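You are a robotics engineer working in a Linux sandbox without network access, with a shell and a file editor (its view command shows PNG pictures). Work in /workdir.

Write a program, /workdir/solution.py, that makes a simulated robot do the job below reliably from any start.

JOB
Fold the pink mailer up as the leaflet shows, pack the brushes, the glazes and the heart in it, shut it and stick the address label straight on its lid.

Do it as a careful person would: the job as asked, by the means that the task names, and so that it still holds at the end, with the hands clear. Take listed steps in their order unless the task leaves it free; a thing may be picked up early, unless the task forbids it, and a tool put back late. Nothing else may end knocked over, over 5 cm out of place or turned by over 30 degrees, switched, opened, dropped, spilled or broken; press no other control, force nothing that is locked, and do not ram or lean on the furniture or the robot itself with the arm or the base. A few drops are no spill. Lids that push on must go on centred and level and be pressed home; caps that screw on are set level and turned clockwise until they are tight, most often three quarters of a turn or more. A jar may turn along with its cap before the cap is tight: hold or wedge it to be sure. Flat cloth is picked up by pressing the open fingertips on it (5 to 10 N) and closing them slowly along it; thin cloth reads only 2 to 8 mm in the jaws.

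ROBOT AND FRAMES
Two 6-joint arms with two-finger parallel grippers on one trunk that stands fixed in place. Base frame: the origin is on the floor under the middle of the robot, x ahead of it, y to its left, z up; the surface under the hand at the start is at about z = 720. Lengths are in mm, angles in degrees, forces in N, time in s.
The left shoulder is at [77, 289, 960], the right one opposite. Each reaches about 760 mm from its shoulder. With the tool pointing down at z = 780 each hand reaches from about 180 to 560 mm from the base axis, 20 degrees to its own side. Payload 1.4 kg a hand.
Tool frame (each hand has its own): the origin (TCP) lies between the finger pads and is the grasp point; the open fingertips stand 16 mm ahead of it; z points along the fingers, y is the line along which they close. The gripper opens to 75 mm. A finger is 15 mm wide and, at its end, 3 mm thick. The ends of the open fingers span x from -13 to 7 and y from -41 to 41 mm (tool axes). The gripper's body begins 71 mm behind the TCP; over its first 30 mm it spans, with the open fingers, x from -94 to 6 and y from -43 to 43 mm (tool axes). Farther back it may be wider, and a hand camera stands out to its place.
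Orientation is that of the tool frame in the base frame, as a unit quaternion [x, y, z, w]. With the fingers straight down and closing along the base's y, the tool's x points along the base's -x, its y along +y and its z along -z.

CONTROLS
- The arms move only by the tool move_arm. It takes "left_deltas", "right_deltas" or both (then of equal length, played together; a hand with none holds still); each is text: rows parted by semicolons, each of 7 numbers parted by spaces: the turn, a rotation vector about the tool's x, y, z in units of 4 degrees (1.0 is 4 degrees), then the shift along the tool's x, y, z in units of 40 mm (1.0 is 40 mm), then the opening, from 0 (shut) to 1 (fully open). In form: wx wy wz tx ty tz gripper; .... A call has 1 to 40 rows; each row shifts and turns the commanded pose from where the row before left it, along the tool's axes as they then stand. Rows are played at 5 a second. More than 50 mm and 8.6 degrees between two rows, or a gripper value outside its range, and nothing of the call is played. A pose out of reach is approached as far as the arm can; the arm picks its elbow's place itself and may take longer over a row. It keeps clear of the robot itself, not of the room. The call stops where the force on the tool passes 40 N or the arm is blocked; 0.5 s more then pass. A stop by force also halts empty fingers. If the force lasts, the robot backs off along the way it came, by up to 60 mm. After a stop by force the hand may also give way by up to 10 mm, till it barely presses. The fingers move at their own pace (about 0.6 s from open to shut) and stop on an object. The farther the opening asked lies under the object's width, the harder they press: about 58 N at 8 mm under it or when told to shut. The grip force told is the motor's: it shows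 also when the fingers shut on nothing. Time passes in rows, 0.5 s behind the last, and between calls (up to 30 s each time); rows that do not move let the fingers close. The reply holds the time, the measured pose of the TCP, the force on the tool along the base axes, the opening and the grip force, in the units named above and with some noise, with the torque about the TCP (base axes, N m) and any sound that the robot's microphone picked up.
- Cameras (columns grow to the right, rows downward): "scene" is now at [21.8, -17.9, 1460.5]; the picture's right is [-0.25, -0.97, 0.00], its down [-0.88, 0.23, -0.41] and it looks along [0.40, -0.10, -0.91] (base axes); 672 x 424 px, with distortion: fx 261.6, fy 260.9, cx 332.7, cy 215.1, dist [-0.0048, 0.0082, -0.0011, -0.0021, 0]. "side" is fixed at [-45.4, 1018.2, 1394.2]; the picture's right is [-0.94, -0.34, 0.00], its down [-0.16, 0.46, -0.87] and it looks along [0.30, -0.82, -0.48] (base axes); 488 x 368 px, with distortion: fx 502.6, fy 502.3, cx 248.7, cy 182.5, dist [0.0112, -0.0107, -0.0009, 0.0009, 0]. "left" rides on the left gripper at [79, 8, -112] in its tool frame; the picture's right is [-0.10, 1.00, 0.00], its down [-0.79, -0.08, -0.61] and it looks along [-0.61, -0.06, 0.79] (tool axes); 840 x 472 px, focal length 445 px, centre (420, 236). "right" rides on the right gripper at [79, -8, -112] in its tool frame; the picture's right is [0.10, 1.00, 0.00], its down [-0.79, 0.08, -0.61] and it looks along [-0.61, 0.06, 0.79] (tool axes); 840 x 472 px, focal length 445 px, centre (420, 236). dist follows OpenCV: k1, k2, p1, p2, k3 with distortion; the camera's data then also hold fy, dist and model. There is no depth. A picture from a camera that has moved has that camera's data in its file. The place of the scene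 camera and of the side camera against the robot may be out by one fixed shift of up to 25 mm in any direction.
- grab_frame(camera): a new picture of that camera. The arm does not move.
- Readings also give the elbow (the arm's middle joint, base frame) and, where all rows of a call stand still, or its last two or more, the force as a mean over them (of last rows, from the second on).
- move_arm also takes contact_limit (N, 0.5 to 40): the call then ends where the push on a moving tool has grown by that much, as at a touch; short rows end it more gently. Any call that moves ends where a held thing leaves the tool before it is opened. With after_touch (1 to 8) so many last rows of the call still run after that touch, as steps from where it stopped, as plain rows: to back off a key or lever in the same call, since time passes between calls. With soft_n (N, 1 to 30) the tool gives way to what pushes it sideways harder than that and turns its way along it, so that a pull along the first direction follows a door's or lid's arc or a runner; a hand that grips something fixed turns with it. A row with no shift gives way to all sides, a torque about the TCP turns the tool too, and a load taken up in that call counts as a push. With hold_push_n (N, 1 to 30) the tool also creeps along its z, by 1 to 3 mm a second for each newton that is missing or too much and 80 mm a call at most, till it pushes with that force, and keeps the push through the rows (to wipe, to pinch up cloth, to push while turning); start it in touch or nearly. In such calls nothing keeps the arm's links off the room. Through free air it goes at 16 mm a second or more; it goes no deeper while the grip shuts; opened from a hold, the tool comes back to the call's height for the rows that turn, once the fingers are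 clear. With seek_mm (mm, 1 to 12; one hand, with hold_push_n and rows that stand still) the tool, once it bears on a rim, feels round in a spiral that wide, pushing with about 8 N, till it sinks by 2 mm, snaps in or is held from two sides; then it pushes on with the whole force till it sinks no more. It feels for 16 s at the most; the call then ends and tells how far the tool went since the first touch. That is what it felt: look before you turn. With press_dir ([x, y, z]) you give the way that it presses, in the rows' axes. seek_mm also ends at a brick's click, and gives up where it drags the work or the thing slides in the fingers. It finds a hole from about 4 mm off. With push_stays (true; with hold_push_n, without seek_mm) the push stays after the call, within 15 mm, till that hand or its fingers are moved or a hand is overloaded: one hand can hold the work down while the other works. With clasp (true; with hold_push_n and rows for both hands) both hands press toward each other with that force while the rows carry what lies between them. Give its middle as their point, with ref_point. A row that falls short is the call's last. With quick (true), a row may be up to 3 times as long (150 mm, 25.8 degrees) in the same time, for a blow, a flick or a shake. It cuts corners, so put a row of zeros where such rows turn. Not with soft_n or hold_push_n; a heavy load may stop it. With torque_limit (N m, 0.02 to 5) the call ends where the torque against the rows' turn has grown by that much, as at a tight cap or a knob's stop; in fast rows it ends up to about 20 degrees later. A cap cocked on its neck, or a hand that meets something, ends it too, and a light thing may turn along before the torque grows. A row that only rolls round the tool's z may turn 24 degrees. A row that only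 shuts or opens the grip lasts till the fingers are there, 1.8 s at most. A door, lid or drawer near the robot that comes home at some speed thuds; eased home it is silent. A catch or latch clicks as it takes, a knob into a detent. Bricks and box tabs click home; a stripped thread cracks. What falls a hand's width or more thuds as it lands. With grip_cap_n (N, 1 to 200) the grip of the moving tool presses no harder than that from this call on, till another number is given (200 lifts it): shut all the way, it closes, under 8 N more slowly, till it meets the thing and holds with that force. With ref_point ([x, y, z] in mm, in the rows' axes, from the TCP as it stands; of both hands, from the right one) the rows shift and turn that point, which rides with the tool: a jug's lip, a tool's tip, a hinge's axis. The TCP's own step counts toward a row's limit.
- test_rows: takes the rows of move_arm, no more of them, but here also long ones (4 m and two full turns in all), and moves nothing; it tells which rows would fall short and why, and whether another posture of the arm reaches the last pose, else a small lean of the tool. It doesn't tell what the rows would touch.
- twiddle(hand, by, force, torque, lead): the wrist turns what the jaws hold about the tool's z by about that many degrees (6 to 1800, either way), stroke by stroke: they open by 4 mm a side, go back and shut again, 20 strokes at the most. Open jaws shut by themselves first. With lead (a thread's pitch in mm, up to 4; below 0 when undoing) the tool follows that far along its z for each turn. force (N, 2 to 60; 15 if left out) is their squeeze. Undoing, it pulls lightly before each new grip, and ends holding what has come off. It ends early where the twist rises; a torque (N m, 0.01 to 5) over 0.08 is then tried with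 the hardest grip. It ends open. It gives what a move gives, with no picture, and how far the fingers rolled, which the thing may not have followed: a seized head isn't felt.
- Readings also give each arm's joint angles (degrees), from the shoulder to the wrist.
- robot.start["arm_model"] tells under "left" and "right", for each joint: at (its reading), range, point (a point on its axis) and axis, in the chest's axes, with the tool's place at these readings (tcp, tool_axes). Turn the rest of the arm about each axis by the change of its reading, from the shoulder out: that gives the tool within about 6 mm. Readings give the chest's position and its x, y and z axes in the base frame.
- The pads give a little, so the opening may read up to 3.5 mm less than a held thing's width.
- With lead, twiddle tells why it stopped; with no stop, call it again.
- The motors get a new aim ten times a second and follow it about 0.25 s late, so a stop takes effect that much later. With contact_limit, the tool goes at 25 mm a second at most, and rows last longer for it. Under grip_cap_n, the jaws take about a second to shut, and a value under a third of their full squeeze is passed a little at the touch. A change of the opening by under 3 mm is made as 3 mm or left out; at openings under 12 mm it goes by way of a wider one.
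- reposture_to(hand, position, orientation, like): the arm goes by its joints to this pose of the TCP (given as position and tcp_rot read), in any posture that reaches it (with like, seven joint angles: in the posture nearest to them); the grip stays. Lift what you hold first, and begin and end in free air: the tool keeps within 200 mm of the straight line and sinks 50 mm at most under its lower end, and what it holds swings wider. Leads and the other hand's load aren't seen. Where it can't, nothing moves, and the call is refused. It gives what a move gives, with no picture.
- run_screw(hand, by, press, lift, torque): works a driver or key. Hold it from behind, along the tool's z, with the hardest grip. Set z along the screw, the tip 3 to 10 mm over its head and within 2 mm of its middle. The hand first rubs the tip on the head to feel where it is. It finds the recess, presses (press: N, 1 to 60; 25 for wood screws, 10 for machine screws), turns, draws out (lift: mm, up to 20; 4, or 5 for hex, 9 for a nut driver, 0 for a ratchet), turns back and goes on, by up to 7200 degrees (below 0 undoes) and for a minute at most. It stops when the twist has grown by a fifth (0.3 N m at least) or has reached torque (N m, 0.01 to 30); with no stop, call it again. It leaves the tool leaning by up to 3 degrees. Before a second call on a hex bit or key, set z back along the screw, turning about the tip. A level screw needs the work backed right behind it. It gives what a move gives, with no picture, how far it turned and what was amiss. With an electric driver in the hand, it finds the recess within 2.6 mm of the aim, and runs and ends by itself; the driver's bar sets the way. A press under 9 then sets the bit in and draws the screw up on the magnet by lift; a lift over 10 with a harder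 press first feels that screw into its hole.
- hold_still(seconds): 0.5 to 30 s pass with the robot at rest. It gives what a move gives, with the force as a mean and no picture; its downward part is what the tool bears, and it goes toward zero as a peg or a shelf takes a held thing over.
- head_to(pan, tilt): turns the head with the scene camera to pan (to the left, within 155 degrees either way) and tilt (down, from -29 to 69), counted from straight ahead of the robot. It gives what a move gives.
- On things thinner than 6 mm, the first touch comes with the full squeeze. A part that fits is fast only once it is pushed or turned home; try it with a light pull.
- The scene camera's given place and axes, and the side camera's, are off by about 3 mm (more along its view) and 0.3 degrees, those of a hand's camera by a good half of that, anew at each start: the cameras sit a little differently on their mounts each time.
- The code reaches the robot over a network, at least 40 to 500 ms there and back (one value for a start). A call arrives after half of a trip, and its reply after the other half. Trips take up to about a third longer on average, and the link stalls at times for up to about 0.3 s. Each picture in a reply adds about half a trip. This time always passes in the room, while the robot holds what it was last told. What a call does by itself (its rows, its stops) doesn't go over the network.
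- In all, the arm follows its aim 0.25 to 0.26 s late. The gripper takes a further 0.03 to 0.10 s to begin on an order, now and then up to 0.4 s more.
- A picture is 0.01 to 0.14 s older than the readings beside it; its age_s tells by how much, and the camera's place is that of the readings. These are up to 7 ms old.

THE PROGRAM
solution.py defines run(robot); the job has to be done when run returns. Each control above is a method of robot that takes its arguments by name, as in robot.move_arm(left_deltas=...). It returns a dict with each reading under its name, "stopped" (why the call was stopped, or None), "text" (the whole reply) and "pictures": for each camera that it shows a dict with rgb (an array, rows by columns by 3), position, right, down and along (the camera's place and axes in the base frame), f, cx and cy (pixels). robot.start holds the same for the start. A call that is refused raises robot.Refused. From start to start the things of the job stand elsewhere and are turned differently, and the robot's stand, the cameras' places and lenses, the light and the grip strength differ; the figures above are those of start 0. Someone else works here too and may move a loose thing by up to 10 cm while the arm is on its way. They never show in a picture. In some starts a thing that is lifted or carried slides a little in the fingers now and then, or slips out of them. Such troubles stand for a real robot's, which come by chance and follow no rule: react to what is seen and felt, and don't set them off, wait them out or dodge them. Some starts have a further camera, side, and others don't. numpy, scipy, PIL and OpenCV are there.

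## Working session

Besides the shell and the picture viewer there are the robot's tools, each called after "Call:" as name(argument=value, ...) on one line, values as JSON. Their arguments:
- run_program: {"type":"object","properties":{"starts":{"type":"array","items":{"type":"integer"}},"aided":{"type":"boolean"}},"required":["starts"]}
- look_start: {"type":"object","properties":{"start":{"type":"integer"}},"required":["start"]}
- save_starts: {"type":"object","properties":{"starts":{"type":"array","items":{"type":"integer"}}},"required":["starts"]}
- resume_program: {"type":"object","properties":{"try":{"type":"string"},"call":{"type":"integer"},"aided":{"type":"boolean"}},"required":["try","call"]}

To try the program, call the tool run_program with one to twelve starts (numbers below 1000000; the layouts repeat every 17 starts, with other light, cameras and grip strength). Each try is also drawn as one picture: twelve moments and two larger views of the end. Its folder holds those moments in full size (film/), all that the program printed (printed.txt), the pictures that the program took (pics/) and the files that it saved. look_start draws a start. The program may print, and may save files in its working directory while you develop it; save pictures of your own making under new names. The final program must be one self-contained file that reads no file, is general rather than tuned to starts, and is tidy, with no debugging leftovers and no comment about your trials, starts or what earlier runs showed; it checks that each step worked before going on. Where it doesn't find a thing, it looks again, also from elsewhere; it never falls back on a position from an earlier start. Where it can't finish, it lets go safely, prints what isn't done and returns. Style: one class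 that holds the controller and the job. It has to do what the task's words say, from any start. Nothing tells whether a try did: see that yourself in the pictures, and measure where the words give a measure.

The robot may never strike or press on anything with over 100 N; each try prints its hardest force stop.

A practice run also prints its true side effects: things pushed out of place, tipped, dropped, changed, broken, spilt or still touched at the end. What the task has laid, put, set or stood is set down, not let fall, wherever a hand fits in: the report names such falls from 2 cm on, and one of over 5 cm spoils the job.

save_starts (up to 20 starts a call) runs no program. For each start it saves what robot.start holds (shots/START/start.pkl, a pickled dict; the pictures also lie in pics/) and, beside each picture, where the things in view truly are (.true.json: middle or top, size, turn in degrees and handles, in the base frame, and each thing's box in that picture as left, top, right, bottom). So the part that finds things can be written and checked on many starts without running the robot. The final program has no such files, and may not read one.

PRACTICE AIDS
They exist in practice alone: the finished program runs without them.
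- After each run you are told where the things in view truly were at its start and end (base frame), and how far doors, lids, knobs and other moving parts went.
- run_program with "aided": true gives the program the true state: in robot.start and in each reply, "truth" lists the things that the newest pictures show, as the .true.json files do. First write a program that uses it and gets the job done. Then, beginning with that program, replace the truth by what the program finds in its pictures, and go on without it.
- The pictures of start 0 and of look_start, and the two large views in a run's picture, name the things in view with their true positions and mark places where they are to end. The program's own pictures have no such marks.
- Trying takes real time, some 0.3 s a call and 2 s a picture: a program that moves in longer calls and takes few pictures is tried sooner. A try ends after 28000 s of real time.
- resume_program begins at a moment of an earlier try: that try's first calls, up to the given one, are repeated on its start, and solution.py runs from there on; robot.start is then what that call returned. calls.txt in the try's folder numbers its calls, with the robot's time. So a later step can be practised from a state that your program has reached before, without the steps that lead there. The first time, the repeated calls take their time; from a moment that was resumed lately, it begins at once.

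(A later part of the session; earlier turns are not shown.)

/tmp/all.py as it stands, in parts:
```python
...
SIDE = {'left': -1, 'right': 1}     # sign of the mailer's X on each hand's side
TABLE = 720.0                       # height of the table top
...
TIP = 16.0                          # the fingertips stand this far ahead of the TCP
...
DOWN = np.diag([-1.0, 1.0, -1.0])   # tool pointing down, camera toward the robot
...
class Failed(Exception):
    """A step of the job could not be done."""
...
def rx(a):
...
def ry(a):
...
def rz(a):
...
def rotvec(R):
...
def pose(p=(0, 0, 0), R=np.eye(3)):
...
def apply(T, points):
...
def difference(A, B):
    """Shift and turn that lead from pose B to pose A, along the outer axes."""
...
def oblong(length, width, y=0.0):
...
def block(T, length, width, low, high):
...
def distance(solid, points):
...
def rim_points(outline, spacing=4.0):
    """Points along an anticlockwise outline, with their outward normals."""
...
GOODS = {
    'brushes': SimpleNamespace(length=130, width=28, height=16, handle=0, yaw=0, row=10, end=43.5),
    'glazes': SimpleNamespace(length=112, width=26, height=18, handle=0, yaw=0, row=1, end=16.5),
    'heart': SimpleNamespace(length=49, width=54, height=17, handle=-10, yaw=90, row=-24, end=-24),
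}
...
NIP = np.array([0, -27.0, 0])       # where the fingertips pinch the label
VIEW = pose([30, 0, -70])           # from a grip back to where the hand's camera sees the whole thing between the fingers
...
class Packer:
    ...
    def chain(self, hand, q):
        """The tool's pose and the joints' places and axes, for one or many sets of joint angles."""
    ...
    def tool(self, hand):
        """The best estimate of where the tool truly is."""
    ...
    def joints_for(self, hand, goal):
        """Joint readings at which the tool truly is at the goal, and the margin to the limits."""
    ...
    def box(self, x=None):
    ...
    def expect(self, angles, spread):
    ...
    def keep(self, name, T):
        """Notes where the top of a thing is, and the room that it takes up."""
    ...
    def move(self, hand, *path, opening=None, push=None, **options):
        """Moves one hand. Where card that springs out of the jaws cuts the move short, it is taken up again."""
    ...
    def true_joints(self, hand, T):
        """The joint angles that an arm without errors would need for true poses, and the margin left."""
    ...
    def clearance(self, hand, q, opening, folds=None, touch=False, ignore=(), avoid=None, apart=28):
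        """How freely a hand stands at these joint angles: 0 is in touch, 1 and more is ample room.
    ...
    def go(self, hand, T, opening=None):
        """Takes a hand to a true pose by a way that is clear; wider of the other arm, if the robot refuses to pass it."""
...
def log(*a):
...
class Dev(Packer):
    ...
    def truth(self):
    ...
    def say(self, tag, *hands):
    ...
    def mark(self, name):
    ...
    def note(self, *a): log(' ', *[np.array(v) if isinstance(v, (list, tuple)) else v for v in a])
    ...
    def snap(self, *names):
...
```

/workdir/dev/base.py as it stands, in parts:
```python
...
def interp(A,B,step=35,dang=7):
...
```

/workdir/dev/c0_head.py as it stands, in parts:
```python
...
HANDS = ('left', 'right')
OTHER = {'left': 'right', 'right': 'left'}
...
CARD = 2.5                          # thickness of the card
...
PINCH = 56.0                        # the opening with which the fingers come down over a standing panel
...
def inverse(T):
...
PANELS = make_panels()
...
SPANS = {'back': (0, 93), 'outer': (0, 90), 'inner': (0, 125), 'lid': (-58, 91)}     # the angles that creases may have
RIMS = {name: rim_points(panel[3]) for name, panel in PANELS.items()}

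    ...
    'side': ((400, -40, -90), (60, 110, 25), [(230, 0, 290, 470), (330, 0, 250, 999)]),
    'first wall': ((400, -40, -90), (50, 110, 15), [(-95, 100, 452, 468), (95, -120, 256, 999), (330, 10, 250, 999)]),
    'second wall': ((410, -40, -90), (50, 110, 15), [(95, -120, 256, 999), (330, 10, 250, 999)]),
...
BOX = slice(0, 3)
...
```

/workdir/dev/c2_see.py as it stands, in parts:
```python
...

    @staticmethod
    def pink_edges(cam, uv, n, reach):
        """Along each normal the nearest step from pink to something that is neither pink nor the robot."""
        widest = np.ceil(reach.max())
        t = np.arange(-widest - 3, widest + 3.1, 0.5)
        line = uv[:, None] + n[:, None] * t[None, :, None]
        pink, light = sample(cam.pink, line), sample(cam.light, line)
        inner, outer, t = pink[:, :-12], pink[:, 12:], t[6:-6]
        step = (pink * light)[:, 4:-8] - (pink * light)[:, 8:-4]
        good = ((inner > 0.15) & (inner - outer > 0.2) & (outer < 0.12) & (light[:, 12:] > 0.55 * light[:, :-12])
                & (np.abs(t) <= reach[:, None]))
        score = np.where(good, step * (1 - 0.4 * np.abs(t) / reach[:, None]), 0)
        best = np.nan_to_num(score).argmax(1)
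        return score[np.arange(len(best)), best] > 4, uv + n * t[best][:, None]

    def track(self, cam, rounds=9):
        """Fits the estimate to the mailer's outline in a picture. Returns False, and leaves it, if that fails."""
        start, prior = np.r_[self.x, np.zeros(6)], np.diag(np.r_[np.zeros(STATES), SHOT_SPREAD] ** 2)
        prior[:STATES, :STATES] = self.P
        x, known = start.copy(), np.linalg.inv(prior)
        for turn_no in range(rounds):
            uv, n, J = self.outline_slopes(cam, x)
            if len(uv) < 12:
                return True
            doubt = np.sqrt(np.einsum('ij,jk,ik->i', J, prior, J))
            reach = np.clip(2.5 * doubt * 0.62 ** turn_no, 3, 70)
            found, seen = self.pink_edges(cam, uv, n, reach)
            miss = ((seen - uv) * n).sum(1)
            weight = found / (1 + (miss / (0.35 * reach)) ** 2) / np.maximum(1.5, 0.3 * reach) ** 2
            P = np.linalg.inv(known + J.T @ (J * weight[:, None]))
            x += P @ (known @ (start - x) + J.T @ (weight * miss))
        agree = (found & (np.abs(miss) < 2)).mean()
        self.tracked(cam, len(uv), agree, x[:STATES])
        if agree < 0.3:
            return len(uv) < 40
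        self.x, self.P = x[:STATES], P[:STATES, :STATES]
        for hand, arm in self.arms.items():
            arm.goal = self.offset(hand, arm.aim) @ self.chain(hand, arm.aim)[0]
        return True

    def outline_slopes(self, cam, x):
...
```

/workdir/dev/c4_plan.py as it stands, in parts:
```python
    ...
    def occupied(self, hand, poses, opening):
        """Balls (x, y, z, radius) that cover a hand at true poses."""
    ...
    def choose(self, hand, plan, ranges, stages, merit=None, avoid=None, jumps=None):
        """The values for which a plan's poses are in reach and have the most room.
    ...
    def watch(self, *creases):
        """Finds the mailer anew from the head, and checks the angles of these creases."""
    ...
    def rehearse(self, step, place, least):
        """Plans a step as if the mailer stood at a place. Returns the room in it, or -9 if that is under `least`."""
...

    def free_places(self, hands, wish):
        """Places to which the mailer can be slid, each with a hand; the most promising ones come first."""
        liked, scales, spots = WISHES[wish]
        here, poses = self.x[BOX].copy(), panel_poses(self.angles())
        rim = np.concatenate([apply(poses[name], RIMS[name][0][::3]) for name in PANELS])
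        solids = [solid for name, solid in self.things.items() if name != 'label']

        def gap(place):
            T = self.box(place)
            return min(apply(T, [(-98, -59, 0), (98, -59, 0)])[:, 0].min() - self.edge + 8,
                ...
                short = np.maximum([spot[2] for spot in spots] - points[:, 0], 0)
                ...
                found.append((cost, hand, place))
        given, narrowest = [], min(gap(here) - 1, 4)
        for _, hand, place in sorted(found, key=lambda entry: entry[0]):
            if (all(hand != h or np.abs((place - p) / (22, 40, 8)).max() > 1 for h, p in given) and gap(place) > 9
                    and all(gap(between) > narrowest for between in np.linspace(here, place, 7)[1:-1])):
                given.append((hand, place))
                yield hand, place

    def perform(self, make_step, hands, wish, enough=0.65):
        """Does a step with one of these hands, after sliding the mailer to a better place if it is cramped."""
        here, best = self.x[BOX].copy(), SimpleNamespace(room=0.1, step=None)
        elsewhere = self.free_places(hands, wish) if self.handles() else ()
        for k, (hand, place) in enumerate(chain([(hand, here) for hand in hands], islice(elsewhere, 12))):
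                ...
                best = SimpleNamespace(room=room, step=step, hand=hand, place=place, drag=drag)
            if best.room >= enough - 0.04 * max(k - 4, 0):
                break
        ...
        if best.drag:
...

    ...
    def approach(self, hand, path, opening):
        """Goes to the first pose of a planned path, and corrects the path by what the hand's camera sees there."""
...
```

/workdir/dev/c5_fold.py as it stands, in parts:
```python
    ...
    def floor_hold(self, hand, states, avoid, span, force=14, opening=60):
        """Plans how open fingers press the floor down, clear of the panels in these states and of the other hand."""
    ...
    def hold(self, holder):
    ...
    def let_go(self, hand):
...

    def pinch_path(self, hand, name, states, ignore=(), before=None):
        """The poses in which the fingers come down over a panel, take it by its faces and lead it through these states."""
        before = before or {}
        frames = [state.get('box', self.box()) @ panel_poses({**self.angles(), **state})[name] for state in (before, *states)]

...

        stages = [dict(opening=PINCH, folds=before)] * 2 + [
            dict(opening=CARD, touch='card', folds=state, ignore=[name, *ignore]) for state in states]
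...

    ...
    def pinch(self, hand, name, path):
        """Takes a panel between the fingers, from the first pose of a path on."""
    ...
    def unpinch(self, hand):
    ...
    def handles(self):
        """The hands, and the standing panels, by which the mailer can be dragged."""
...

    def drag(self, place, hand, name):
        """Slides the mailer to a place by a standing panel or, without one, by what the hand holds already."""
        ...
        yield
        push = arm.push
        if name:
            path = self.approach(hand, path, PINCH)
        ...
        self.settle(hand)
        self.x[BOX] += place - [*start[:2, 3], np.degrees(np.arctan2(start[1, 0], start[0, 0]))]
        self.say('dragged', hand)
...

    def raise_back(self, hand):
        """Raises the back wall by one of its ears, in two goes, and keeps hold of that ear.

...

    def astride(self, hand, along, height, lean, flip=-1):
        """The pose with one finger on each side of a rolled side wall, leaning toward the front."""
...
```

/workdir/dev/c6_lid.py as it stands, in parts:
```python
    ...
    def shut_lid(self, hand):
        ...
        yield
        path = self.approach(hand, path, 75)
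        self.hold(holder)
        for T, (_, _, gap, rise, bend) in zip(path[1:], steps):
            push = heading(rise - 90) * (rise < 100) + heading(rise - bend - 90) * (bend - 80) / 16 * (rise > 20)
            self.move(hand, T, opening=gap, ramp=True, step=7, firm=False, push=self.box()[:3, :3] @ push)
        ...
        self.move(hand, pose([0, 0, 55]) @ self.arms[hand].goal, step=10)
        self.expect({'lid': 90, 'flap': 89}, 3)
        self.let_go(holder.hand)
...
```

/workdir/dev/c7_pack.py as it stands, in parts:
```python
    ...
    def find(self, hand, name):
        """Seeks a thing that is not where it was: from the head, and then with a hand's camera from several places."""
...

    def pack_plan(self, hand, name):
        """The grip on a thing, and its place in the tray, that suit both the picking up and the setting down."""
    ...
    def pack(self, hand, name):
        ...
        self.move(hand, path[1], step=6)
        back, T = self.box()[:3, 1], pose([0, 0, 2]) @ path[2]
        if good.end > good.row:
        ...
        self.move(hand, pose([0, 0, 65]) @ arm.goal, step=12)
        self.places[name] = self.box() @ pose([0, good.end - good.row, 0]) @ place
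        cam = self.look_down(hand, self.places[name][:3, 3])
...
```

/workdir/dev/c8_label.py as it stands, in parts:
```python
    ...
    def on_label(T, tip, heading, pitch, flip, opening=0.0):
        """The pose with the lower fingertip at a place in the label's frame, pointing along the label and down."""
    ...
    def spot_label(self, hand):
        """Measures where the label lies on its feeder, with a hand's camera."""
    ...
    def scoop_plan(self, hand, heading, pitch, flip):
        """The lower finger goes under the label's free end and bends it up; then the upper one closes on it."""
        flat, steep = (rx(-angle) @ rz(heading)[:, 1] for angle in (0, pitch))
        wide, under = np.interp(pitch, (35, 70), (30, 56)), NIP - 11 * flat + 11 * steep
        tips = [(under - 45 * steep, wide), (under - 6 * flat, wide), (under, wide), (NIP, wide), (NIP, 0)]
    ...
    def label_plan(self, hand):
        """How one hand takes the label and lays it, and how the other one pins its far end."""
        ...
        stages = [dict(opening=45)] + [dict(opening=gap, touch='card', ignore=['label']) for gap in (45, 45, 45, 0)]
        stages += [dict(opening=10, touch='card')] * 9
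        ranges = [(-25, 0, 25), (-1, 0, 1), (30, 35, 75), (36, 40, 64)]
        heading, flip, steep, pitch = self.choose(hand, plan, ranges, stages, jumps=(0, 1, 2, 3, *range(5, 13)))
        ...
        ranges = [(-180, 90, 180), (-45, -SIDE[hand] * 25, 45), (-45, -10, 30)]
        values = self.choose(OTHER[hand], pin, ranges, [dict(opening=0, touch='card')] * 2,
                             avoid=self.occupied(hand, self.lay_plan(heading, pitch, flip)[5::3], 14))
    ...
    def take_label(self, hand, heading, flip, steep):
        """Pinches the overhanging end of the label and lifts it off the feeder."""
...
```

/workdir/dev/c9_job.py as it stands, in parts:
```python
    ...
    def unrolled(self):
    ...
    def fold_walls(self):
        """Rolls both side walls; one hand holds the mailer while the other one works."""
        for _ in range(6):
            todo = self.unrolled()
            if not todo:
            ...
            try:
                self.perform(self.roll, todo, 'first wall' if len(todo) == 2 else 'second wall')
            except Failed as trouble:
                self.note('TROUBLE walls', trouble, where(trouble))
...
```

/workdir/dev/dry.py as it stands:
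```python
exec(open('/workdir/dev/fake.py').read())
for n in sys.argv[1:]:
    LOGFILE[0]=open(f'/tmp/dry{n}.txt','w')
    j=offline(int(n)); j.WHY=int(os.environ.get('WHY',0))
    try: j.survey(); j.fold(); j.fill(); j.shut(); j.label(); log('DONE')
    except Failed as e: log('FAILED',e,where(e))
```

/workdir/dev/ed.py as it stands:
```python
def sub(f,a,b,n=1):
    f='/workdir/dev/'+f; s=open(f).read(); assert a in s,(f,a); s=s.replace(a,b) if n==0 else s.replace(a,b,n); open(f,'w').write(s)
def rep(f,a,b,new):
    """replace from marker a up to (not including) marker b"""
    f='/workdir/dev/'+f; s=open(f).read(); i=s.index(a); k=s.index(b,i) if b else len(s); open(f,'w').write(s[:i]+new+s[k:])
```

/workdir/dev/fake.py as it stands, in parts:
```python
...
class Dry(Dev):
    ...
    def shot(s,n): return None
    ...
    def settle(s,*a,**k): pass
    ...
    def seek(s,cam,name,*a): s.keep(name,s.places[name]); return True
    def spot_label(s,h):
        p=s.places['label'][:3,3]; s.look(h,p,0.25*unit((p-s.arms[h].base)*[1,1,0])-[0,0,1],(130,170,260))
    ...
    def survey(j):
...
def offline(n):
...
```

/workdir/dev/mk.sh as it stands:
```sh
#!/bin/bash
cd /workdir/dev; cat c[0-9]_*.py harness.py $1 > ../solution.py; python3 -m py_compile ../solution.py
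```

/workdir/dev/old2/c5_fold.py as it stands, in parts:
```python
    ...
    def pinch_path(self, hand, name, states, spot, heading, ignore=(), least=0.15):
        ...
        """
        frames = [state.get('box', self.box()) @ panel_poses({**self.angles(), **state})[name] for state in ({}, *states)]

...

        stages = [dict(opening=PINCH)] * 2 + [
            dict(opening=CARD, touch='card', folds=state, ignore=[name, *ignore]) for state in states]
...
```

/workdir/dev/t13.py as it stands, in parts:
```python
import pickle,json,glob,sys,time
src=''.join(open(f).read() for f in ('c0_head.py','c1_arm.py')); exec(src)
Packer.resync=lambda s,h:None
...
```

```bash
cd /workdir/dev && cat > /tmp/e.py <<'E'
from ed import *
# ---- B: ways with a detour
rep('c4_plan.py',"        given, narrowest = [], min(gap(here) - 1, 4)","    def perform(",'''        given, narrowest = [], min(gap(here) - 1, 4)
        for _, hand, place in sorted(found, key=lambda entry: entry[0]):
            if all(hand != h or np.abs((place - p) / (22, 40, 8)).max() > 1 for h, p in given) and gap(place) > 9:
                for detour in (0, 40, 80):
                    way = np.linspace(here, place, 4) - np.outer((0, 1, 1, 0), (detour, 0, 0))
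                    if all(gap(passed) > narrowest for passed in (*way[1:3], *(way[1:] + way[:-1]) / 2)):
                        given.append((hand, place))
                        yield hand, way
                        break

''')
sub('c4_plan.py','"""Places to which the mailer can be slid, each with a hand; the most promising ones come first."""','"""Ways along which the mailer can be slid, each with a hand; the most promising ones come first."""')
sub('c4_plan.py','def free_places(','def free_ways(')
rep('c4_plan.py',"        elsewhere = self.free_places","            if best.room >= enough",'''        elsewhere = self.free_ways(hands, wish) if self.handles() else ()
        for k, (hand, way) in enumerate(chain([(hand, [here]) for hand in hands], islice(elsewhere, 12))):
            step, least = make_step(hand), best.room + 0.1 * (best.step is not None)
            room, drag = self.rehearse(step, way[-1], least), None
            if room > 0 and len(way) > 1:
                drag = next((d for d in (self.drag(way, *handle) for handle in self.handles())
                             if self.rehearse(d, here, 0.4) > 0), None)
            self.note('rehearsed', wish, hand, way[-1], '%.2f' % room, drag is not None)
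            if room > 0 and (drag or len(way) == 1):
                best = SimpleNamespace(room=room, step=step, hand=hand, place=way[-1], drag=drag)
''')
rep('c5_fold.py',"    def drag(self, place, hand, name):","        yield\n        push = arm.push",'''    def drag(self, way, hand, name):
        """Slides the mailer along a way by a standing panel or, without one, by what the hand holds already."""
        arm, boxes = self.arms[hand], [self.box(place) for place in way]
        if name:
            path = self.pinch_path(hand, name, [{'box': box} for box in boxes])
        else:
            path = [box @ inverse(boxes[0]) @ arm.goal for box in boxes[:1] * 2 + boxes]
            self.choose(hand, lambda _: path[3:], [(0, 0, 0)], [dict(opening=CARD, ignore=PANELS)] * 3)
''')
sub('c5_fold.py',"self.x[BOX] += place - [*start[:2, 3], np.degrees(np.arctan2(start[1, 0], start[0, 0]))]","self.x[BOX] += way[-1] - way[0]")
# ---- A: back wall in two steps
rep('c5_fold.py',"    def raise_back(self, hand):","    def astride(",'''    def raise_back(self, hand, peak=88, rest=None):
        """Raises the back wall by one of its ears, lets it back to where it would rest, and keeps hold of that ear.

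        At the most the wall goes a little short of upright, so that a side wall can pass in front of the lid's wing.
        """
        name, begun = hand + ' back ear', self.angles()['back']
        angles = [*np.linspace(begun, peak, 5), *[rest] * bool(rest)]
        path = self.pinch_path(hand, name, [{'back': angle, name: 92} for angle in angles])
        holder = self.floor_hold(OTHER[hand], [{}, {'back': 45}, {'back': 90}],
                                 self.occupied(hand, path + [self.arms[hand].goal], PINCH), (110, 150, 165), 10)
        yield self.occupied(hand, path[-1:], CARD)
        pinned, self.carrier = self.carrier, None
        if pinned:
            self.hold(holder)
            self.unpinch(hand)
            self.expect({'back': 26, name: 93}, 4)
        path = self.approach(hand, path, PINCH)
        if not pinned:
            self.hold(holder)
        self.pinch(hand, name, path)
        self.move(hand, *path[3:7], push=[0, 0, -2], step=6)
        self.say('raised', hand)
        if rest:
            self.move(hand, path[5], path[7], step=6)
        self.expect({'back': rest or peak - 4, name: 92}, 3)
        self.carrier, self.arms[hand].retreat = hand, [] if rest else path[5:2:-1]
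        self.let_go(holder.hand)
        self.watch('back')

''')
sub('c5_fold.py',"""    def pinch_path(self, hand, name, states, ignore=(), before=None):
        \"\"\"The poses in which the fingers come down over a panel, take it by its faces and lead it through these states.\"\"\"
        before = before or {}
""","""    def pinch_path(self, hand, name, states, ignore=()):
        \"\"\"The poses in which the fingers come down over a panel, take it by its faces and lead it through these states.\"\"\"
""")
sub('c5_fold.py',"for state in (before, *states)]","for state in ({}, *states)]")
sub('c5_fold.py',"[dict(opening=PINCH, folds=before)] * 2","[dict(opening=PINCH)] * 2")
sub('c9_job.py',"""                self.perform(self.roll, todo, 'first wall' if len(todo) == 2 else 'second wall')
""","""                if len(todo) == 1:
                    self.perform(self.roll, todo, 'second wall')
                elif self.angles()['back'] < 20 and not self.carrier:
                    self.perform(lambda hand: self.raise_back(hand, 64, 29), HANDS, 'back')
                else:
                    self.perform(self.roll, [OTHER[self.carrier]] if self.carrier else todo, 'first wall')
""")
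sub('c9_job.py',"        for _ in range(6):\n            todo = self.unrolled()","        for _ in range(8):\n            todo = self.unrolled()")
sub('c0_head.py',"    'first wall':","    'back': ((400, -40, -90), (50, 110, 25), [(95, 100, 440, 468)]),\n    'first wall':")
# ---- D
sub('c6_lid.py',"        yield\n        path = self.approach(hand, path, 75)\n        self.hold(holder)\n        for T, (_, _, gap","        if self.handles():\n            self.label_plan('right')    # the mailer cannot be slid once it is shut\n        yield\n        path = self.approach(hand, path, 75)\n        self.hold(holder)\n        for T, (_, _, gap")
sub('c8_label.py',"        stages += [dict(opening=10, touch='card')] * 9\n","        stages = [dict(stage, folds=SHUT) for stage in stages + [dict(opening=10, touch='card')] * 9]\n")
sub('c8_label.py',"[dict(opening=0, touch='card')] * 2,","[dict(opening=0, touch='card', folds=SHUT)] * 2,")
sub('c0_head.py',"RIMS = {","SHUT = {'lid': 90, 'flap': 89}\nRIMS = {")
sub('c6_lid.py',"self.expect({'lid': 90, 'flap': 89}, 3)","self.expect(SHUT, 3)")
E
PYTHONPATH=. python3 /tmp/e.py; grep -n "before" c*.py | cut -c1-140
```

```text
c6_lid.py:8:        # The wing's angle, the front fingertip's place outside the crease and before the lid, the opening.
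```

```bash
cd /workdir/dev && cat > /tmp/e.py <<'E'
from ed import *
sub('c9_job.py',"self.raise_back(hand, 64, 29)","self.raise_back(hand, 64, 30)")
rep('c7_pack.py',"    def pack_plan(self, hand, name):","        back, T = self.box()[:3, 1]",'''    @staticmethod
    def grip_on(good, lean, roll, flip):
        """The tool's pose in the frame of a thing's top, with the fingertips just above what it lies on."""
        grip = pose([good.handle, 0, 0], rx(roll) @ rz(180 * (flip > 0)) @ ry(-lean) @ DOWN) @ pose([1, 0, 6 - TIP])
        tips = apply(grip, [(x, y * (good.width / 2 + 5), TIP) for x in (-4, 7) for y in (-1, 1)])
        return pose([0, 0, 3.5 - good.height - tips[:, 2].min()]) @ grip

    def carry_plan(self, hand, name, target, ranges, merit=None, first=0):
        """The grip on a thing, and its next place, that suit both the picking up and, from stage 3, the setting down."""
        good, wide = GOODS[name], min(GOODS[name].width + 22, 75)

        def plan(*values):
            grip = self.grip_on(good, *values[:3])
            A, B = self.places[name] @ grip, target(*values[3:]) @ grip
            return [A @ VIEW, pose([0, 0, 30]) @ A, A, pose([0, 0, 85]) @ B, B][first:]

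        stages = [dict(opening=wide), dict(opening=wide, ignore=[name]), dict(opening=wide, touch='all', ignore=[name, 'board']),
                  dict(opening=good.width), dict(opening=good.width + 7, touch='all', ignore=['floor', name])]
        ranges = [(-45, 15, 65), (-28, 0, 28), (-1, 0, 1), *ranges]
        values = self.choose(hand, plan, ranges, stages[first:], merit, jumps=(0, -1))
        self.planned = self.box()
        return self.grip_on(good, *values[:3]), target(*values[3:])

    def pack_plan(self, hand, name, first=0):
        """How a thing is carried into the tray."""
        good = GOODS[name]

        def target(around):
            return self.box() @ pose([0, good.row, CARD + good.height], rz(good.yaw + 180 * (around > 0)))

        return self.carry_plan(hand, name, target, [(-1, 0, 1)], first=first)

    def fetch_plan(self, hand, name):
        """How a thing is carried to a free and handy place on the table."""
        good = GOODS[name]
        solids = [block(self.box(), 200, 122, 0, 65), *(solid for key, solid in self.things.items() if key != name)]
        rim = rim_points(oblong(good.length, good.width), 10)[0] - [0, 0, good.height - 3]

        def target(x, y, yaw):
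            return pose([x, -SIDE[hand] * y, TABLE + good.height], rz(yaw))

        def merit(*values):
            points = apply(target(*values[3:]), rim)
            return min(points[:, 0].min() - self.edge, *(distance(solid, points).min() - 15 for solid in solids)) / 25

        return self.carry_plan(hand, name, target, [(350, 420, 500), (60, 220, 460), (-180, 0, 180)], merit)

    def pick(self, hand, name, make_plan):
        """Picks a thing up from where the hand's camera sees it. Returns the grip on it and its next place."""
        arm, good = self.arms[hand], GOODS[name]
        for _ in range(5):
            grip, place = make_plan(hand, name)
            planned = self.places[name]
            self.go(hand, planned @ grip @ VIEW, min(good.width + 22, 75))
            if not self.seek(self.shot(hand), name, 35, 18):
                self.find(hand, name)
            elif np.abs(difference(self.places[name], planned)).max() < 14:
                break
        else:
            raise Failed(f'the {name} cannot be made out')
        T = self.places[name] @ grip
        self.move(hand, pose([0, 0, 24]) @ T, step=10)
        self.settle(hand, tries=2)
        self.move(hand, T, step=6)
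        self.settle(hand, tries=1)
        self.move(hand, opening=0, grip_cap_n=12)
        self.say('gripped', hand)
        if not -6 < arm.opening - good.width < 5:
            raise Failed(f'the fingers missed the {name}')
        del self.things[name]
        along = np.linspace(-1, 1, 7) * (good.length - good.width) / 2
        arm.cargo = np.c_[apply(inverse(grip), [(x, 0, -good.height / 2) for x in along]), np.full(7, good.width / 2)]
        self.move(hand, pose([0, 0, 30]) @ T, step=8)
        return grip, place

    def put(self, hand, name, T):
        """Sets down what a hand has carried to above a pose."""
        arm, good = self.arms[hand], GOODS[name]
        self.say('carried', hand)
        if arm.opening < good.width - 8:
            raise Failed(f'the {name} slipped out of the fingers')
        self.move(hand, pose([0, 0, 24]) @ T, step=10)
        self.settle(hand, tries=2)
        self.move(hand, T, step=5)
        self.move(hand, push=[0, 0, -2])
        self.say('set', hand)
        self.move(hand, opening=good.width + 7, push=[0, 0, 0], grip_cap_n=200)
        arm.cargo = np.zeros((0, 4))
        self.move(hand, pose([0, 0, 24]) @ T, step=6)

    def fetch(self, hand, name):
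        """Moves a thing to a handier place first, unless one grip suits both where it lies and the tray."""
        self.room = 9.0
        with suppress(Failed):
            self.pack_plan(hand, name)
            if self.room > 0.45:
                return
        grip, place = self.pick(hand, name, self.fetch_plan)
        self.go(hand, pose([0, 0, 50]) @ place @ grip)
        self.put(hand, name, place @ grip)
        self.keep(name, place)

    def pack(self, hand, name):
        """Sets a thing down in the tray and nudges it back into its row."""
        arm, good = self.arms[hand], GOODS[name]
        self.pack_plan(hand, name, first=3)
        yield
        self.fetch(hand, name)
        grip, place = self.pick(hand, name, self.pack_plan)
        path = self.approach(hand, [pose([0, 0, z]) @ place @ grip for z in (85, 24, 0)], None)
        self.put(hand, name, path[2])
''')
sub('c7_pack.py',"self.places[name] = self.box() @ pose([0, good.end - good.row, 0]) @ place","self.places[name] = pose((good.end - good.row) * back) @ path[2] @ inverse(grip)")
sub('c7_pack.py',"(lean, roll, flip):\n        \"\"\"The tool's pose","XX") if 0 else None
E
PYTHONPATH=. python3 /tmp/e.py; sed -i "s/def spot_label(s,h):/def spot_label_old(s,h):/" fake.py
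cat > dryall.sh <<'E'
#!/bin/bash
# dryall.sh layouts...   (two at a time, in the background)
cd /workdir/dev; rm -f /tmp/dry*.txt /tmp/dryerr*
printf '%s\n' "$@" | WHY=1 OMP_NUM_THREADS=1 xargs -P2 -I{} sh -c 'timeout 500 python3 dry.py {} > /tmp/dryerr{} 2>&1'
for n in "$@"; do echo "== $n $(grep STEP /tmp/dry$n.txt | tail -1 | cut -c1-90) $(tail -1 /tmp/dry$n.txt | cut -c1-60) $(tail -n1 /tmp/dryerr$n | cut -c1-150)"; grep -E "TROUBLE" /tmp/dry$n.txt | cut -c1-150 | uniq -c | head -3; done
E
bash dryall.sh 0 4 3 5 1 2
```

```text
== 0 STEP pressing the label on t960 cpu 103 [405.9 -38.7 -91.8] DONE 
== 4 STEP packing the heart t779 cpu 198 [400.7 -25.8 -80.8]   TROUBLE packing the heart there is no room for the left ha KeyboardInterrupt
      3   TROUBLE bending the front ear by 80 degrees there is no place on the table that leaves room for the hands until_done:2200 perform:1183
      2   TROUBLE packing the heart there is no room for the left hand fetch:1993 pick:1947 fetch_plan:1941 carry_plan:1915 choose:971
== 3 STEP bending the lid by 80 degrees t817 cpu 363 [388.7 -59.9 -92.4]   TROUBLE bending the lid by 80 degrees there is no place on KeyboardInterrupt
      5   TROUBLE bending the lid by 80 degrees there is no place on the table that leaves room for the hands until_done:2200 perform:1183
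== 5 STEP pressing the label on t992 cpu 116 [ 416.7  -94.  -100.3] DONE 
      1   TROUBLE bending the front by 38 degrees there is no place on the table that leaves room for the hands until_done:2200 perform:1183
== 1 STEP pressing the label on t987 cpu 100 [ 414.2 -104.7  -90.7] DONE 
== 2 STEP pressing the label on t889 cpu 89 [406.   47.  -89.8] DONE 
```

```bash
cd /workdir/dev && grep -B4 -m1 "TROUBLE" /tmp/dry3.txt | cut -c1-260; echo; grep -E "STEP|TROUBLE" /tmp/dry4.txt | cut -c1-90 | head -14; grep -B2 -m1 "TROUBLE packing" /tmp/dry4.txt | cut -c1-220;  grep -B26 -m1 "TROUBLE" /tmp/dry4.txt | grep rehearsed | cut -c1-60 | tr '\n' ';'; echo; grep -B12 -m1 "TROUBLE" /tmp/dry5.txt | cut -c1-150; python3 - <<'E'
exec(open('/workdir/dev/fake.py').read())
for n in (3,4):
    j=offline(n); j.survey(); print(n,{k:(v[:2,3].round(),round(np.degrees(np.arctan2(v[1,0],v[0,0])))) for k,v in j.places.items()},j.edge)
E
```

```text
    why label_plan right [24.8  0.  75.  43.7] room 0.09 1: c0.6 feeder; 2: c0.6 feeder; 4: c0.1 plate; 10: c0.5 lid; 12: c0.1 plate
  rehearsed lid left [427.5 -97.1 -89.7] -9.00 False
    why label_plan right [25.   0.  75.  43.7] room 0.10 1: c0.6 feeder; 2: c0.6 feeder; 4: c0.1 plate; 10: c0.5 lid; 12: c0.1 plate
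  rehearsed lid right [427.5 -97.1 -89.7] -9.00 False
  TROUBLE bending the lid by 80 degrees there is no place on the table that leaves room for the hands until_done:2200 perform:1183

STEP bending the back ear by 80 degrees t57 cpu 6 [219.3  40.4 -92.7]
STEP bending the back ear by 80 degrees t107 cpu 13 [219.3  40.4 -92.7]
STEP bending the front by 38 degrees t145 cpu 22 [ 372.7  -26.8 -128.4]
STEP bending the front by 66 degrees t178 cpu 23 [ 372.7  -26.8 -128.4]
STEP bending the front ear by 80 degrees t226 cpu 28 [ 372.7  -26.8 -128.4]
  TROUBLE bending the front ear by 80 degrees there is no place on the table that leaves r
STEP bending the front ear by 80 degrees t230 cpu 53 [ 372.7  -26.8 -128.4]
  TROUBLE bending the front ear by 80 degrees there is no place on the table that leaves r
STEP bending the front ear by 80 degrees t234 cpu 82 [ 372.7  -26.8 -128.4]
  TROUBLE bending the front ear by 80 degrees there is no place on the table that leaves r
STEP bending the front ear by 80 degrees t239 cpu 114 [ 372.7  -26.8 -128.4]
STEP bending the front ear by 80 degrees t313 cpu 145 [320.5   6.9 -51.3]
STEP bending the inner by 9 degrees t325 cpu 146 [320.5   6.9 -51.3]
STEP bending the inner by 9 degrees t360 cpu 150 [ 327.7    2.2 -108.2]
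    why carry_plan left [-36.6   6.    0.4  -0.3] room -0.05 1: c0.0 plate; 2: c-0.0 plate; 4: c-0.0 table?
    why carry_plan left [-35.5  -5.1   0.4 439.8 227.2 -60.9] room -0.08 1: c-0.0 plate; 2: c-0.1 plate; 3: lim3 [-10  29 122  21  54 113]; 4: lim3 [-10  45 122   4  54 113] c-0.1 table?
  TROUBLE packing the heart there is no room for the left hand fetch:1993 pick:1947 fetch_plan:1941 carry_plan:1915 choose:971
  rehearsed ear right [ 372.7  -26.8 -128.4] -9.00 False;  rehearsed ear right [ 335.6  -10.  -111.5] -9.00 False;  rehearsed ear right [ 356.6  -25.5 -124.6] -9.00 False;  rehearsed ear right [ 350.9   20.1 -125. ] -9.00 False;  rehearsed ear right [ 330.5   43.7 -116.1] -9.00 False;  rehearsed ear right [ 323.9  -14.4 -120.5] -9.00 False;  rehearsed ear right [ 376.2   21.  -133.1] -9.00 False;  rehearsed ear right [ 371.1  -27.  -134.5] -9.00 False;  rehearsed ear right [ 353.5   14.8 -133.8] -9.00 False;  rehearsed ear right [ 344.9   76.2 -125.8] -9.00 False;  rehearsed ear right [ 326.7   30.2 -126.9] -9.00 False;  rehearsed ear right [ 323.4   87.2 -115.7] -9.00 False;  rehearsed ear right [ 324.3  -15.1 -130.1] -9.00 False;
    why pry_grip right [-44.6 -28.7   0.1  38.8] room -0.11 2: c0.4 right outer; 3: lim-1 [11 76 54 88 59 91] c-0.1 table?
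  rehearsed front right [471.3 -47.5 -80.1] -9.00 False
    why pry_grip right [-50.1 -29.3   0.1  38.5] room -0.21 2: c0.3 right outer; 3: lim-2 [17 78 47 89 56 95] c-0.2 table?
  rehearsed front right [470.7   7.4 -79.5] -9.00 False
    why pry_grip left [36.7 31.3 -0.1 39.4] room -0.55 2: c-0.1 left outer; 3: lim-4 [15 80 47 92 57 90] c-0.5 table?
  rehearsed front left [ 468.1   20.3 -104.3] -9.00 False
    why pry_grip left [44.9 40.  -0.  38.7] room -2.09 1: c-1.0 table?; 2: c-1.6 table?; 3: lim-17 [ 26  97  13 104  46  94] c-1.7 table?
  rehearsed front left [ 461.5 -109.4 -111.3] -9.00 False
    why pry_grip left [59.6 32.1 -0.2 39.1] room -0.67 1: c0.5 left inner; 2: c-0.0 left inner; 3: lim-5 [ 26  88  28  93  48 106] c-0.7 table?
  rehearsed front left [ 469.  -105.6 -100.5] -9.00 False
    why pry_grip left [25. 40. -0. 38.] room -4.96 1: c-1.0 table?; 2: lim5 [27 84 37 83 51 81] c-1.6 table?; 3: lim-40 [ 27  97  13 111  53  82] c-1.
  rehearsed front left [ 447.5  -94.  -124.3] -9.00 False
  TROUBLE bending the front by 38 degrees there is no place on the table that leaves room for the hands until_done:2200 perform:1183
3 {'leaflet': (array([616., -34.]), -72), 'feeder': (array([ 278., -427.]), -88), 'glazes': (array([249., 309.]), -179), 'label': (array([ 278., -427.]), -88), 'board': (array([248., 307.]), 176), 'brushes': (array([243., 231.]), 176), 'heart': (array([231., 383.]), 82)} 210
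4 {'leaflet': (array([633., -10.]), -80), 'feeder': (array([ 278., -313.]), -108), 'glazes': (array([260., 431.]), -86), 'label': (array([ 278., -313.]), -108), 'board': (array([262., 431.]), -88), 'brushes': (array([335., 433.]), -90), 'heart': (array([185., 425.]), -176)} 5
```

```bash
cd /workdir/dev && cat > /tmp/e.py <<'E'
from ed import *
sub('c8_label.py',"(30, 35, 75), (36, 40, 64)]","(30, 35, 84), (36, 40, 64)]")
sub('c8_label.py',"np.interp(pitch, (35, 70), (30, 56))","np.interp(pitch, (35, 70), (30, 50))")
E
PYTHONPATH=. python3 /tmp/e.py; cat > e60.py <<'E'
CK=None
def experiment(j):
    j.survey(); j.say('surveyed'); j.mark('cal'); j.WHY=1
    pickle.dump(dict(things=j.things,places=j.places,edge=j.edge,x=j.x),open('world.pkl','wb'))
    log({k:(v[:2,3].round(),round(np.degrees(np.arctan2(v[1,0],v[0,0])))) for k,v in j.places.items()},j.edge)
    h='left'; arm=j.arms[h]
    if j.places['heart'][0,3]<215:
        for flip in (-1,1):
            for lean in (-50,-42,-35,-28,-20,20,28,35,42,50):
                T=j.places['heart']@j.grip_on(GOODS['heart'],lean,0,flip); q,m=j.joints_for(h,T)
                if m<-3: continue
                D=inverse(arm.command)@j.chain(h,q)[0]
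                r=j.robot.test_rows(left_deltas=' '.join('%.4f'%v for v in (*rotvec(D[:3,:3])/4,*D[:3,3]/40,1)))
                tq=j.true_joints(h,T[None])[0]
                log('heart',flip,lean,'m%.0f'%m,'room %.2f'%j.clearance(h,tq,75,touch='all',ignore=['heart','board'])[0],'no plate %.2f'%j.clearance(h,tq,75,touch='all',ignore=['heart','board','plate'])[0],r['text'][:150])
    h='right'
    j.spot_label(h)
    def plan(heading,flip,steep): return [T for T,_ in j.scoop_plan(h,heading,steep,flip)]
    st=[dict(opening=45)]+[dict(opening=g,touch='card',ignore=['label']) for g in (45,45,45,0)]
    v=j.choose(h,plan,[(-25,0,25),(-1,0,1),(30,35,84)],st); log('scoop',v,j.room)
    j.take_label(h,*v)
    t=j.robot.truth['address label']; held=j.tool(h)@inverse(j.on_label(np.eye(4),NIP,v[0],0,v[1])); log('held',held[:3,3],np.degrees(np.arctan2(held[1,0],held[0,0])),np.degrees(np.arccos(held[2,2])))
    j.snap('scene')
E
bash mk.sh e60.py
```

```text
(no output)
```

Call:
run_program(starts=[37,38], aided=true)

```text
start 37: the program ran to its end; ended at 77 s after 27 calls; force stops 0; side effects: none; picture: runs/071_start37/film.png
truly, at the start (base frame, mm): pink mailer middle [310.0, -84.0, 721.0], turned -59.0 degrees; brushes middle [257.0, 235.0, 738.0], turned 176.0 degrees; pink mailer inside top [314.0, -82.0, 723.0], turned -59.0 degrees; glazes middle [261.0, 310.0, 739.0], turned -179.0 degrees; heart middle [244.0, 387.0, 738.0], turned 172.0 degrees; address label middle [289.0, -422.0, 795.0], turned -89.0 degrees; pink mailer front wall middle [233.0, -131.0, 721.0], turned to 0.0 degrees (shut 90.0, open 0.0); pink mailer right outer wall middle [378.0, -195.0, 721.0], turned to -0.0 degrees (shut 90.0, open 0.0); pink mailer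 back wall middle [388.0, -37.0, 721.0], turned to -0.0 degrees (shut 90.0, open 0.0); goods board middle [261.0, 310.0, 725.0], turned 178.0 degrees; pink mailer right front ear middle [297.0, -234.0, 721.0], turned to -0.0 degrees (shut 90.0, open 0.0); pink mailer right back ear middle [449.0, -141.0, 721.0], turned to 0.0 degrees (shut 90.0, open 0.0); pink mailer right wall top middle [396.0, -225.0, 721.0], turned to -0.0 degrees (shut 90.0, open 0.0); pink mailer left lid wing middle [407.0, 104.0, 721.0], turned to 0.0 degrees (shut 90.0, open 0.0); pink mailer left back ear middle [323.0, 66.0, 721.0], turned to 0.0 degrees (shut 90.0, open 0.0); pink mailer left outer wall middle [243.0, 27.0, 721.0], turned to -0.0 degrees (shut 90.0, open 0.0)
truly, at the end (base frame, mm): pink mailer middle [310.0, -84.0, 721.0], turned -59.0 degrees; brushes middle [257.0, 235.0, 738.0], turned 176.0 degrees; pink mailer inside top [314.0, -82.0, 723.0], turned -59.0 degrees; glazes middle [261.0, 310.0, 739.0], turned -179.0 degrees; heart middle [244.0, 387.0, 738.0], turned 172.0 degrees; address label middle [289.0, -422.0, 795.0], turned -89.0 degrees; label feeder middle [334.0, -421.0, 757.0], turned -89.0 degrees; pink mailer right front ear middle [297.0, -234.0, 721.0], turned to -0.0 degrees (shut 90.0, open 0.0); pink mailer right inner wall middle [414.0, -254.0, 721.0], turned to 0.0 degrees (shut 90.0, open 0.0); pink mailer right wall top middle [396.0, -225.0, 721.0], turned to -0.0 degrees (shut 90.0, open 0.0); pink mailer right outer wall middle [378.0, -195.0, 721.0], turned to -0.0 degrees (shut 90.0, open 0.0); goods board middle [261.0, 310.0, 725.0], turned 178.0 degrees; pink mailer front wall middle [233.0, -131.0, 721.0], turned to 0.0 degrees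 (shut 90.0, open 0.0); pink mailer right back ear middle [449.0, -141.0, 721.0], turned to 0.0 degrees (shut 90.0, open 0.0); pink mailer back wall middle [388.0, -37.0, 721.0], turned to -0.0 degrees (shut 90.0, open 0.0); pink mailer right lid wing middle [521.0, -85.0, 721.0], turned to 0.0 degrees (shut 90.0, open 0.0)
truly, parts that move: pink mailer front wall turns from 90 (shut) to 0 (open) degrees: 0 at the start, 0 to 0 on the way, 0 at the end; pink mailer right outer wall turns from 90 (shut) to 0 (open) degrees: -0 at the start, -0 to -0 on the way, -0 at the end; pink mailer back wall turns from 90 (shut) to 0 (open) degrees: -0 at the start, -0 to -0 on the way, -0 at the end; pink mailer right front ear turns from 90 (shut) to 0 (open) degrees: -0 at the start, -0 to -0 on the way, -0 at the end; pink mailer right back ear turns from 90 (shut) to 0 (open) degrees: 0 at the start, 0 to 0 on the way, 0 at the end; pink mailer right wall top turns from 90 (shut) to 0 (open) degrees: -0 at the start, -0 to -0 on the way, -0 at the end; pink mailer left lid wing turns from 90 (shut) to 0 (open) degrees: 0 at the start, 0 to 0 on the way, 0 at the end; pink mailer left back ear turns from 90 (shut) to 0 (open) degrees: 0 at the start, 0 to 0 on the way, 0 at the end
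FAILED there is no room for the right hand

start 38: the program ran to its end; ended at 110 s after 57 calls; force stops 0; side effects: kit label is still touched; picture: runs/071_start38/film.png
truly, at the start (base frame, mm): pink mailer middle [225.0, 38.0, 721.0], turned -92.0 degrees; brushes middle [341.0, 430.0, 738.0], turned -91.0 degrees; pink mailer inside top [228.0, 38.0, 723.0], turned -92.0 degrees; glazes middle [266.0, 429.0, 739.0], turned -86.0 degrees; heart middle [191.0, 407.0, 738.0], turned -95.0 degrees; address label middle [285.0, -314.0, 795.0], turned -108.0 degrees; pink mailer back wall middle [315.0, 34.0, 721.0], turned to -0.0 degrees (shut 90.0, open 0.0); goods board middle [266.0, 429.0, 725.0], turned -89.0 degrees; pink mailer left inner wall middle [233.0, 237.0, 721.0], turned to 0.0 degrees (shut 90.0, open 0.0); pink mailer right back ear middle [308.0, -87.0, 721.0], turned to -0.0 degrees (shut 90.0, open 0.0); pink mailer right outer wall middle [219.0, -92.0, 721.0], turned to -0.0 degrees (shut 90.0, open 0.0); pink mailer lid middle [404.0, 30.0, 721.0], turned to 0.0 degrees (shut 90.0, open 0.0); pink mailer left wall top middle [232.0, 203.0, 721.0], turned to 0.0 degrees (shut 90.0, open 0.0); pink mailer left back ear middle [319.0, 155.0, 721.0], turned to 0.0 degrees (shut 90.0, open 0.0); pink mailer front wall middle [134.0, 42.0, 721.0], turned to 0.0 degrees (shut 90.0, open 0.0); pink mailer right lid wing middle [400.0, -80.0, 721.0], turned to 0.0 degrees (shut 90.0, open 0.0)
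truly, at the end (base frame, mm): pink mailer middle [225.0, 38.0, 721.0], turned -92.0 degrees; brushes middle [341.0, 430.0, 738.0], turned -91.0 degrees; pink mailer inside top [228.0, 38.0, 723.0], turned -92.0 degrees; glazes middle [266.0, 429.0, 739.0], turned -86.0 degrees; heart middle [191.0, 407.0, 738.0], turned -95.0 degrees; address label middle [274.0, -299.0, 839.0], turned -108.0 degrees; label feeder middle [328.0, -328.0, 757.0], turned -108.0 degrees; pink mailer right inner wall middle [216.0, -161.0, 721.0], turned to 0.0 degrees (shut 90.0, open 0.0); pink mailer right wall top middle [217.0, -126.0, 721.0], turned to 0.0 degrees (shut 90.0, open 0.0); pink mailer right outer wall middle [219.0, -92.0, 721.0], turned to -0.0 degrees (shut 90.0, open 0.0); pink mailer right back ear middle [308.0, -87.0, 721.0], turned to -0.0 degrees (shut 90.0, open 0.0); goods board middle [266.0, 429.0, 725.0], turned -89.0 degrees; pink mailer right lid wing middle [400.0, -80.0, 721.0], turned to 0.0 degrees (shut 90.0, open 0.0); pink mailer right front ear middle [130.0, -79.0, 721.0], turned to -0.0 degrees (shut 90.0, open 0.0); pink mailer left inner wall middle [233.0, 237.0, 721.0], turned to 0.0 degrees (shut 90.0, open 0.0); pink mailer back wall middle [315.0, 34.0, 721.0], turned to -0.0 degrees (shut 90.0, open 0.0)
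truly, parts that move: pink mailer back wall turns from 90 (shut) to 0 (open) degrees: -0 at the start, -0 to -0 on the way, -0 at the end; pink mailer left inner wall turns from 90 (shut) to 0 (open) degrees: 0 at the start, 0 to 0 on the way, 0 at the end; pink mailer right back ear turns from 90 (shut) to 0 (open) degrees: -0 at the start, -0 to -0 on the way, -0 at the end; pink mailer right outer wall turns from 90 (shut) to 0 (open) degrees: -0 at the start, -0 to -0 on the way, -0 at the end; pink mailer lid turns from 90 (shut) to 0 (open) degrees: 0 at the start, 0 to 0 on the way, 0 at the end; pink mailer left wall top turns from 90 (shut) to 0 (open) degrees: 0 at the start, 0 to 0 on the way, 0 at the end; pink mailer left back ear turns from 90 (shut) to 0 (open) degrees: 0 at the start, 0 to 0 on the way, 0 at the end; pink mailer front wall turns from 90 (shut) to 0 (open) degrees: 0 at the start, 0 to 0 on the way, 0 at the end
```

```bash
cd /workdir && for s in 37 38; do sed -n '/surveyed/,$p' runs/071_start$s/log.txt | cut -c1-210 | grep -v "track\|MARK"; done; python3 dev/mont.py 071_start38 1 900 '*_scene.png' >/dev/null; python3 - <<'E'
from PIL import Image
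import glob
f=sorted(glob.glob('/workdir/runs/071_start38/pics/*_scene.png'))[1]
Image.open(f).resize((1008,636),Image.LANCZOS).save('/tmp/m.png')
E
```

```text
#24 t67 surveyed | box[310, -84, 721] y-59 t0 | off [-10.7  -4.2   0.4]  
{'leaflet': (array([615., -31.]), -72), 'feeder': (array([ 278., -427.]), -86), 'glazes': (array([250., 306.]), -180), 'label': (array([ 278., -427.]), -86), 'board': (array([251., 305.]), 176), 'brushes': (arr
  label 0.81 [ 1.4  0.5 -3. ]
    why experiment right [ 8.8  0.1 76. ] room 0.02 0: c0.5 plate; 1: c0.1 feeder; 2: c0.1 feeder; 4: c0.0 plate
FAILED there is no room for the right hand run:2393 experiment:2417 choose:971
box[310, -84, 721] y-59 t0 
#24 t71 surveyed | box[225, 38, 721] y-92 t0 | off [-4.5  3.8 -0.4]  
{'leaflet': (array([633.,  -4.]), -80), 'feeder': (array([ 282., -309.]), -106), 'glazes': (array([263., 432.]), -86), 'label': (array([ 282., -309.]), -106), 'board': (array([264., 430.]), -88), 'brushes': (ar
heart -1 -50 m9 room -5.31 no plate -1.85 left hand would fall short: row 1 (row 1: the arm would meet the robot's body; short by 123.0 mm and 81.0 degrees; no clear posture reaches the last p
heart -1 -42 m5 room -6.66 no plate -0.15 left hand would fall short: row 1 (row 1: the arm would meet the robot's body; short by 120.0 mm and 80.0 degrees; no clear posture reaches the last p
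heart -1 -35 m2 room -6.72 no plate 1.37 left hand would fall short: row 1 (row 1: the arm would meet the robot's body; short by 118.0 mm and 79.0 degrees; no clear posture reaches the last p
heart -1 -28 m1 room -6.98 no plate 2.89 left hand would fall short: row 1 (row 1: joint 6 at its end (1 is at the shoulder); short by 119.0 mm and 80.0 degrees; no clear posture reaches the 
heart -1 -20 m1 room -6.77 no plate 4.61 left hand would fall short: row 1 (row 1: joint 6 at its end (1 is at the shoulder); short by 121.0 mm and 82.0 degrees; no clear posture reaches the 
heart 1 -50 m20 room -1.85 no plate -1.85 every row is in reach
heart 1 -42 m28 room -0.98 no plate -0.98 every row is in reach
heart 1 -35 m36 room -0.45 no plate -0.45 every row is in reach
heart 1 -28 m43 room -1.37 no plate 0.64 every row is in reach
heart 1 -20 m48 room -2.88 no plate 1.70 every row is in reach
heart 1 20 m13 room -5.93 no plate 6.68 left hand would fall short: row 1 (row 1: the arm would meet the robot's body; short by 39.0 mm and 3.0 degrees; no clear posture reaches the last pos
heart 1 28 m7 room -5.33 no plate 5.50 left hand would fall short: row 1 (row 1: the arm would meet the robot's body; short by 51.0 mm and 6.0 degrees; no clear posture reaches the last pos
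heart 1 35 m3 room -5.42 no plate 4.35 left hand would fall short: row 1 (row 1: the arm would meet the robot's body; short by 61.0 mm and 8.0 degrees; no clear posture reaches the last pos
heart 1 42 m-0 room -5.34 no plate 3.13 left hand would fall short: row 1 (row 1: the arm would meet the robot's body; short by 71.0 mm and 11.0 degrees; no clear posture reaches the last po
heart 1 50 m-2 room -6.53 no plate 1.67 left hand would fall short: row 1 (row 1: the arm would meet the robot's body; short by 82.0 mm and 15.0 degrees; no clear posture reaches the last po
  label 0.85 [ 1.6 -3.7 -2.5]
scoop [-25.0, -0.03059442387225399, 73.3835755339933] 0.8809624695635121
#47 scoop 0 label [285.0, -314.0, 795.0] yaw -108.0 tilt 0 [795.0, 796.0] tip [ 270.  -307.1  794.5] o49.9 
#49 scoop 1 label [285.0, -314.0, 795.0] yaw -108.0 tilt 0 [795.0, 796.0] tip [ 271.2 -309.7  794.7] o50.2 
#51 scoop 2 label [285.0, -314.0, 797.0] yaw -108.0 tilt 0 [795.0, 798.0] tip [ 271.8 -310.7  797.3] o50.5 
#53 scoop 3 label [292.0, -316.0, 807.0] yaw -107.0 tilt 0 [795.0, 820.0] tip [ 266.1 -307.5  800.7] o0.3 
#56 lifted label [274.0, -299.0, 839.0] yaw -108.0 tilt 72 [802.0, 877.0] tip [ 263.1 -298.7  858.6] o0.3 
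held [ 270.7 -300.2  832.8] -108.66024237409111 73.3524954977197
```

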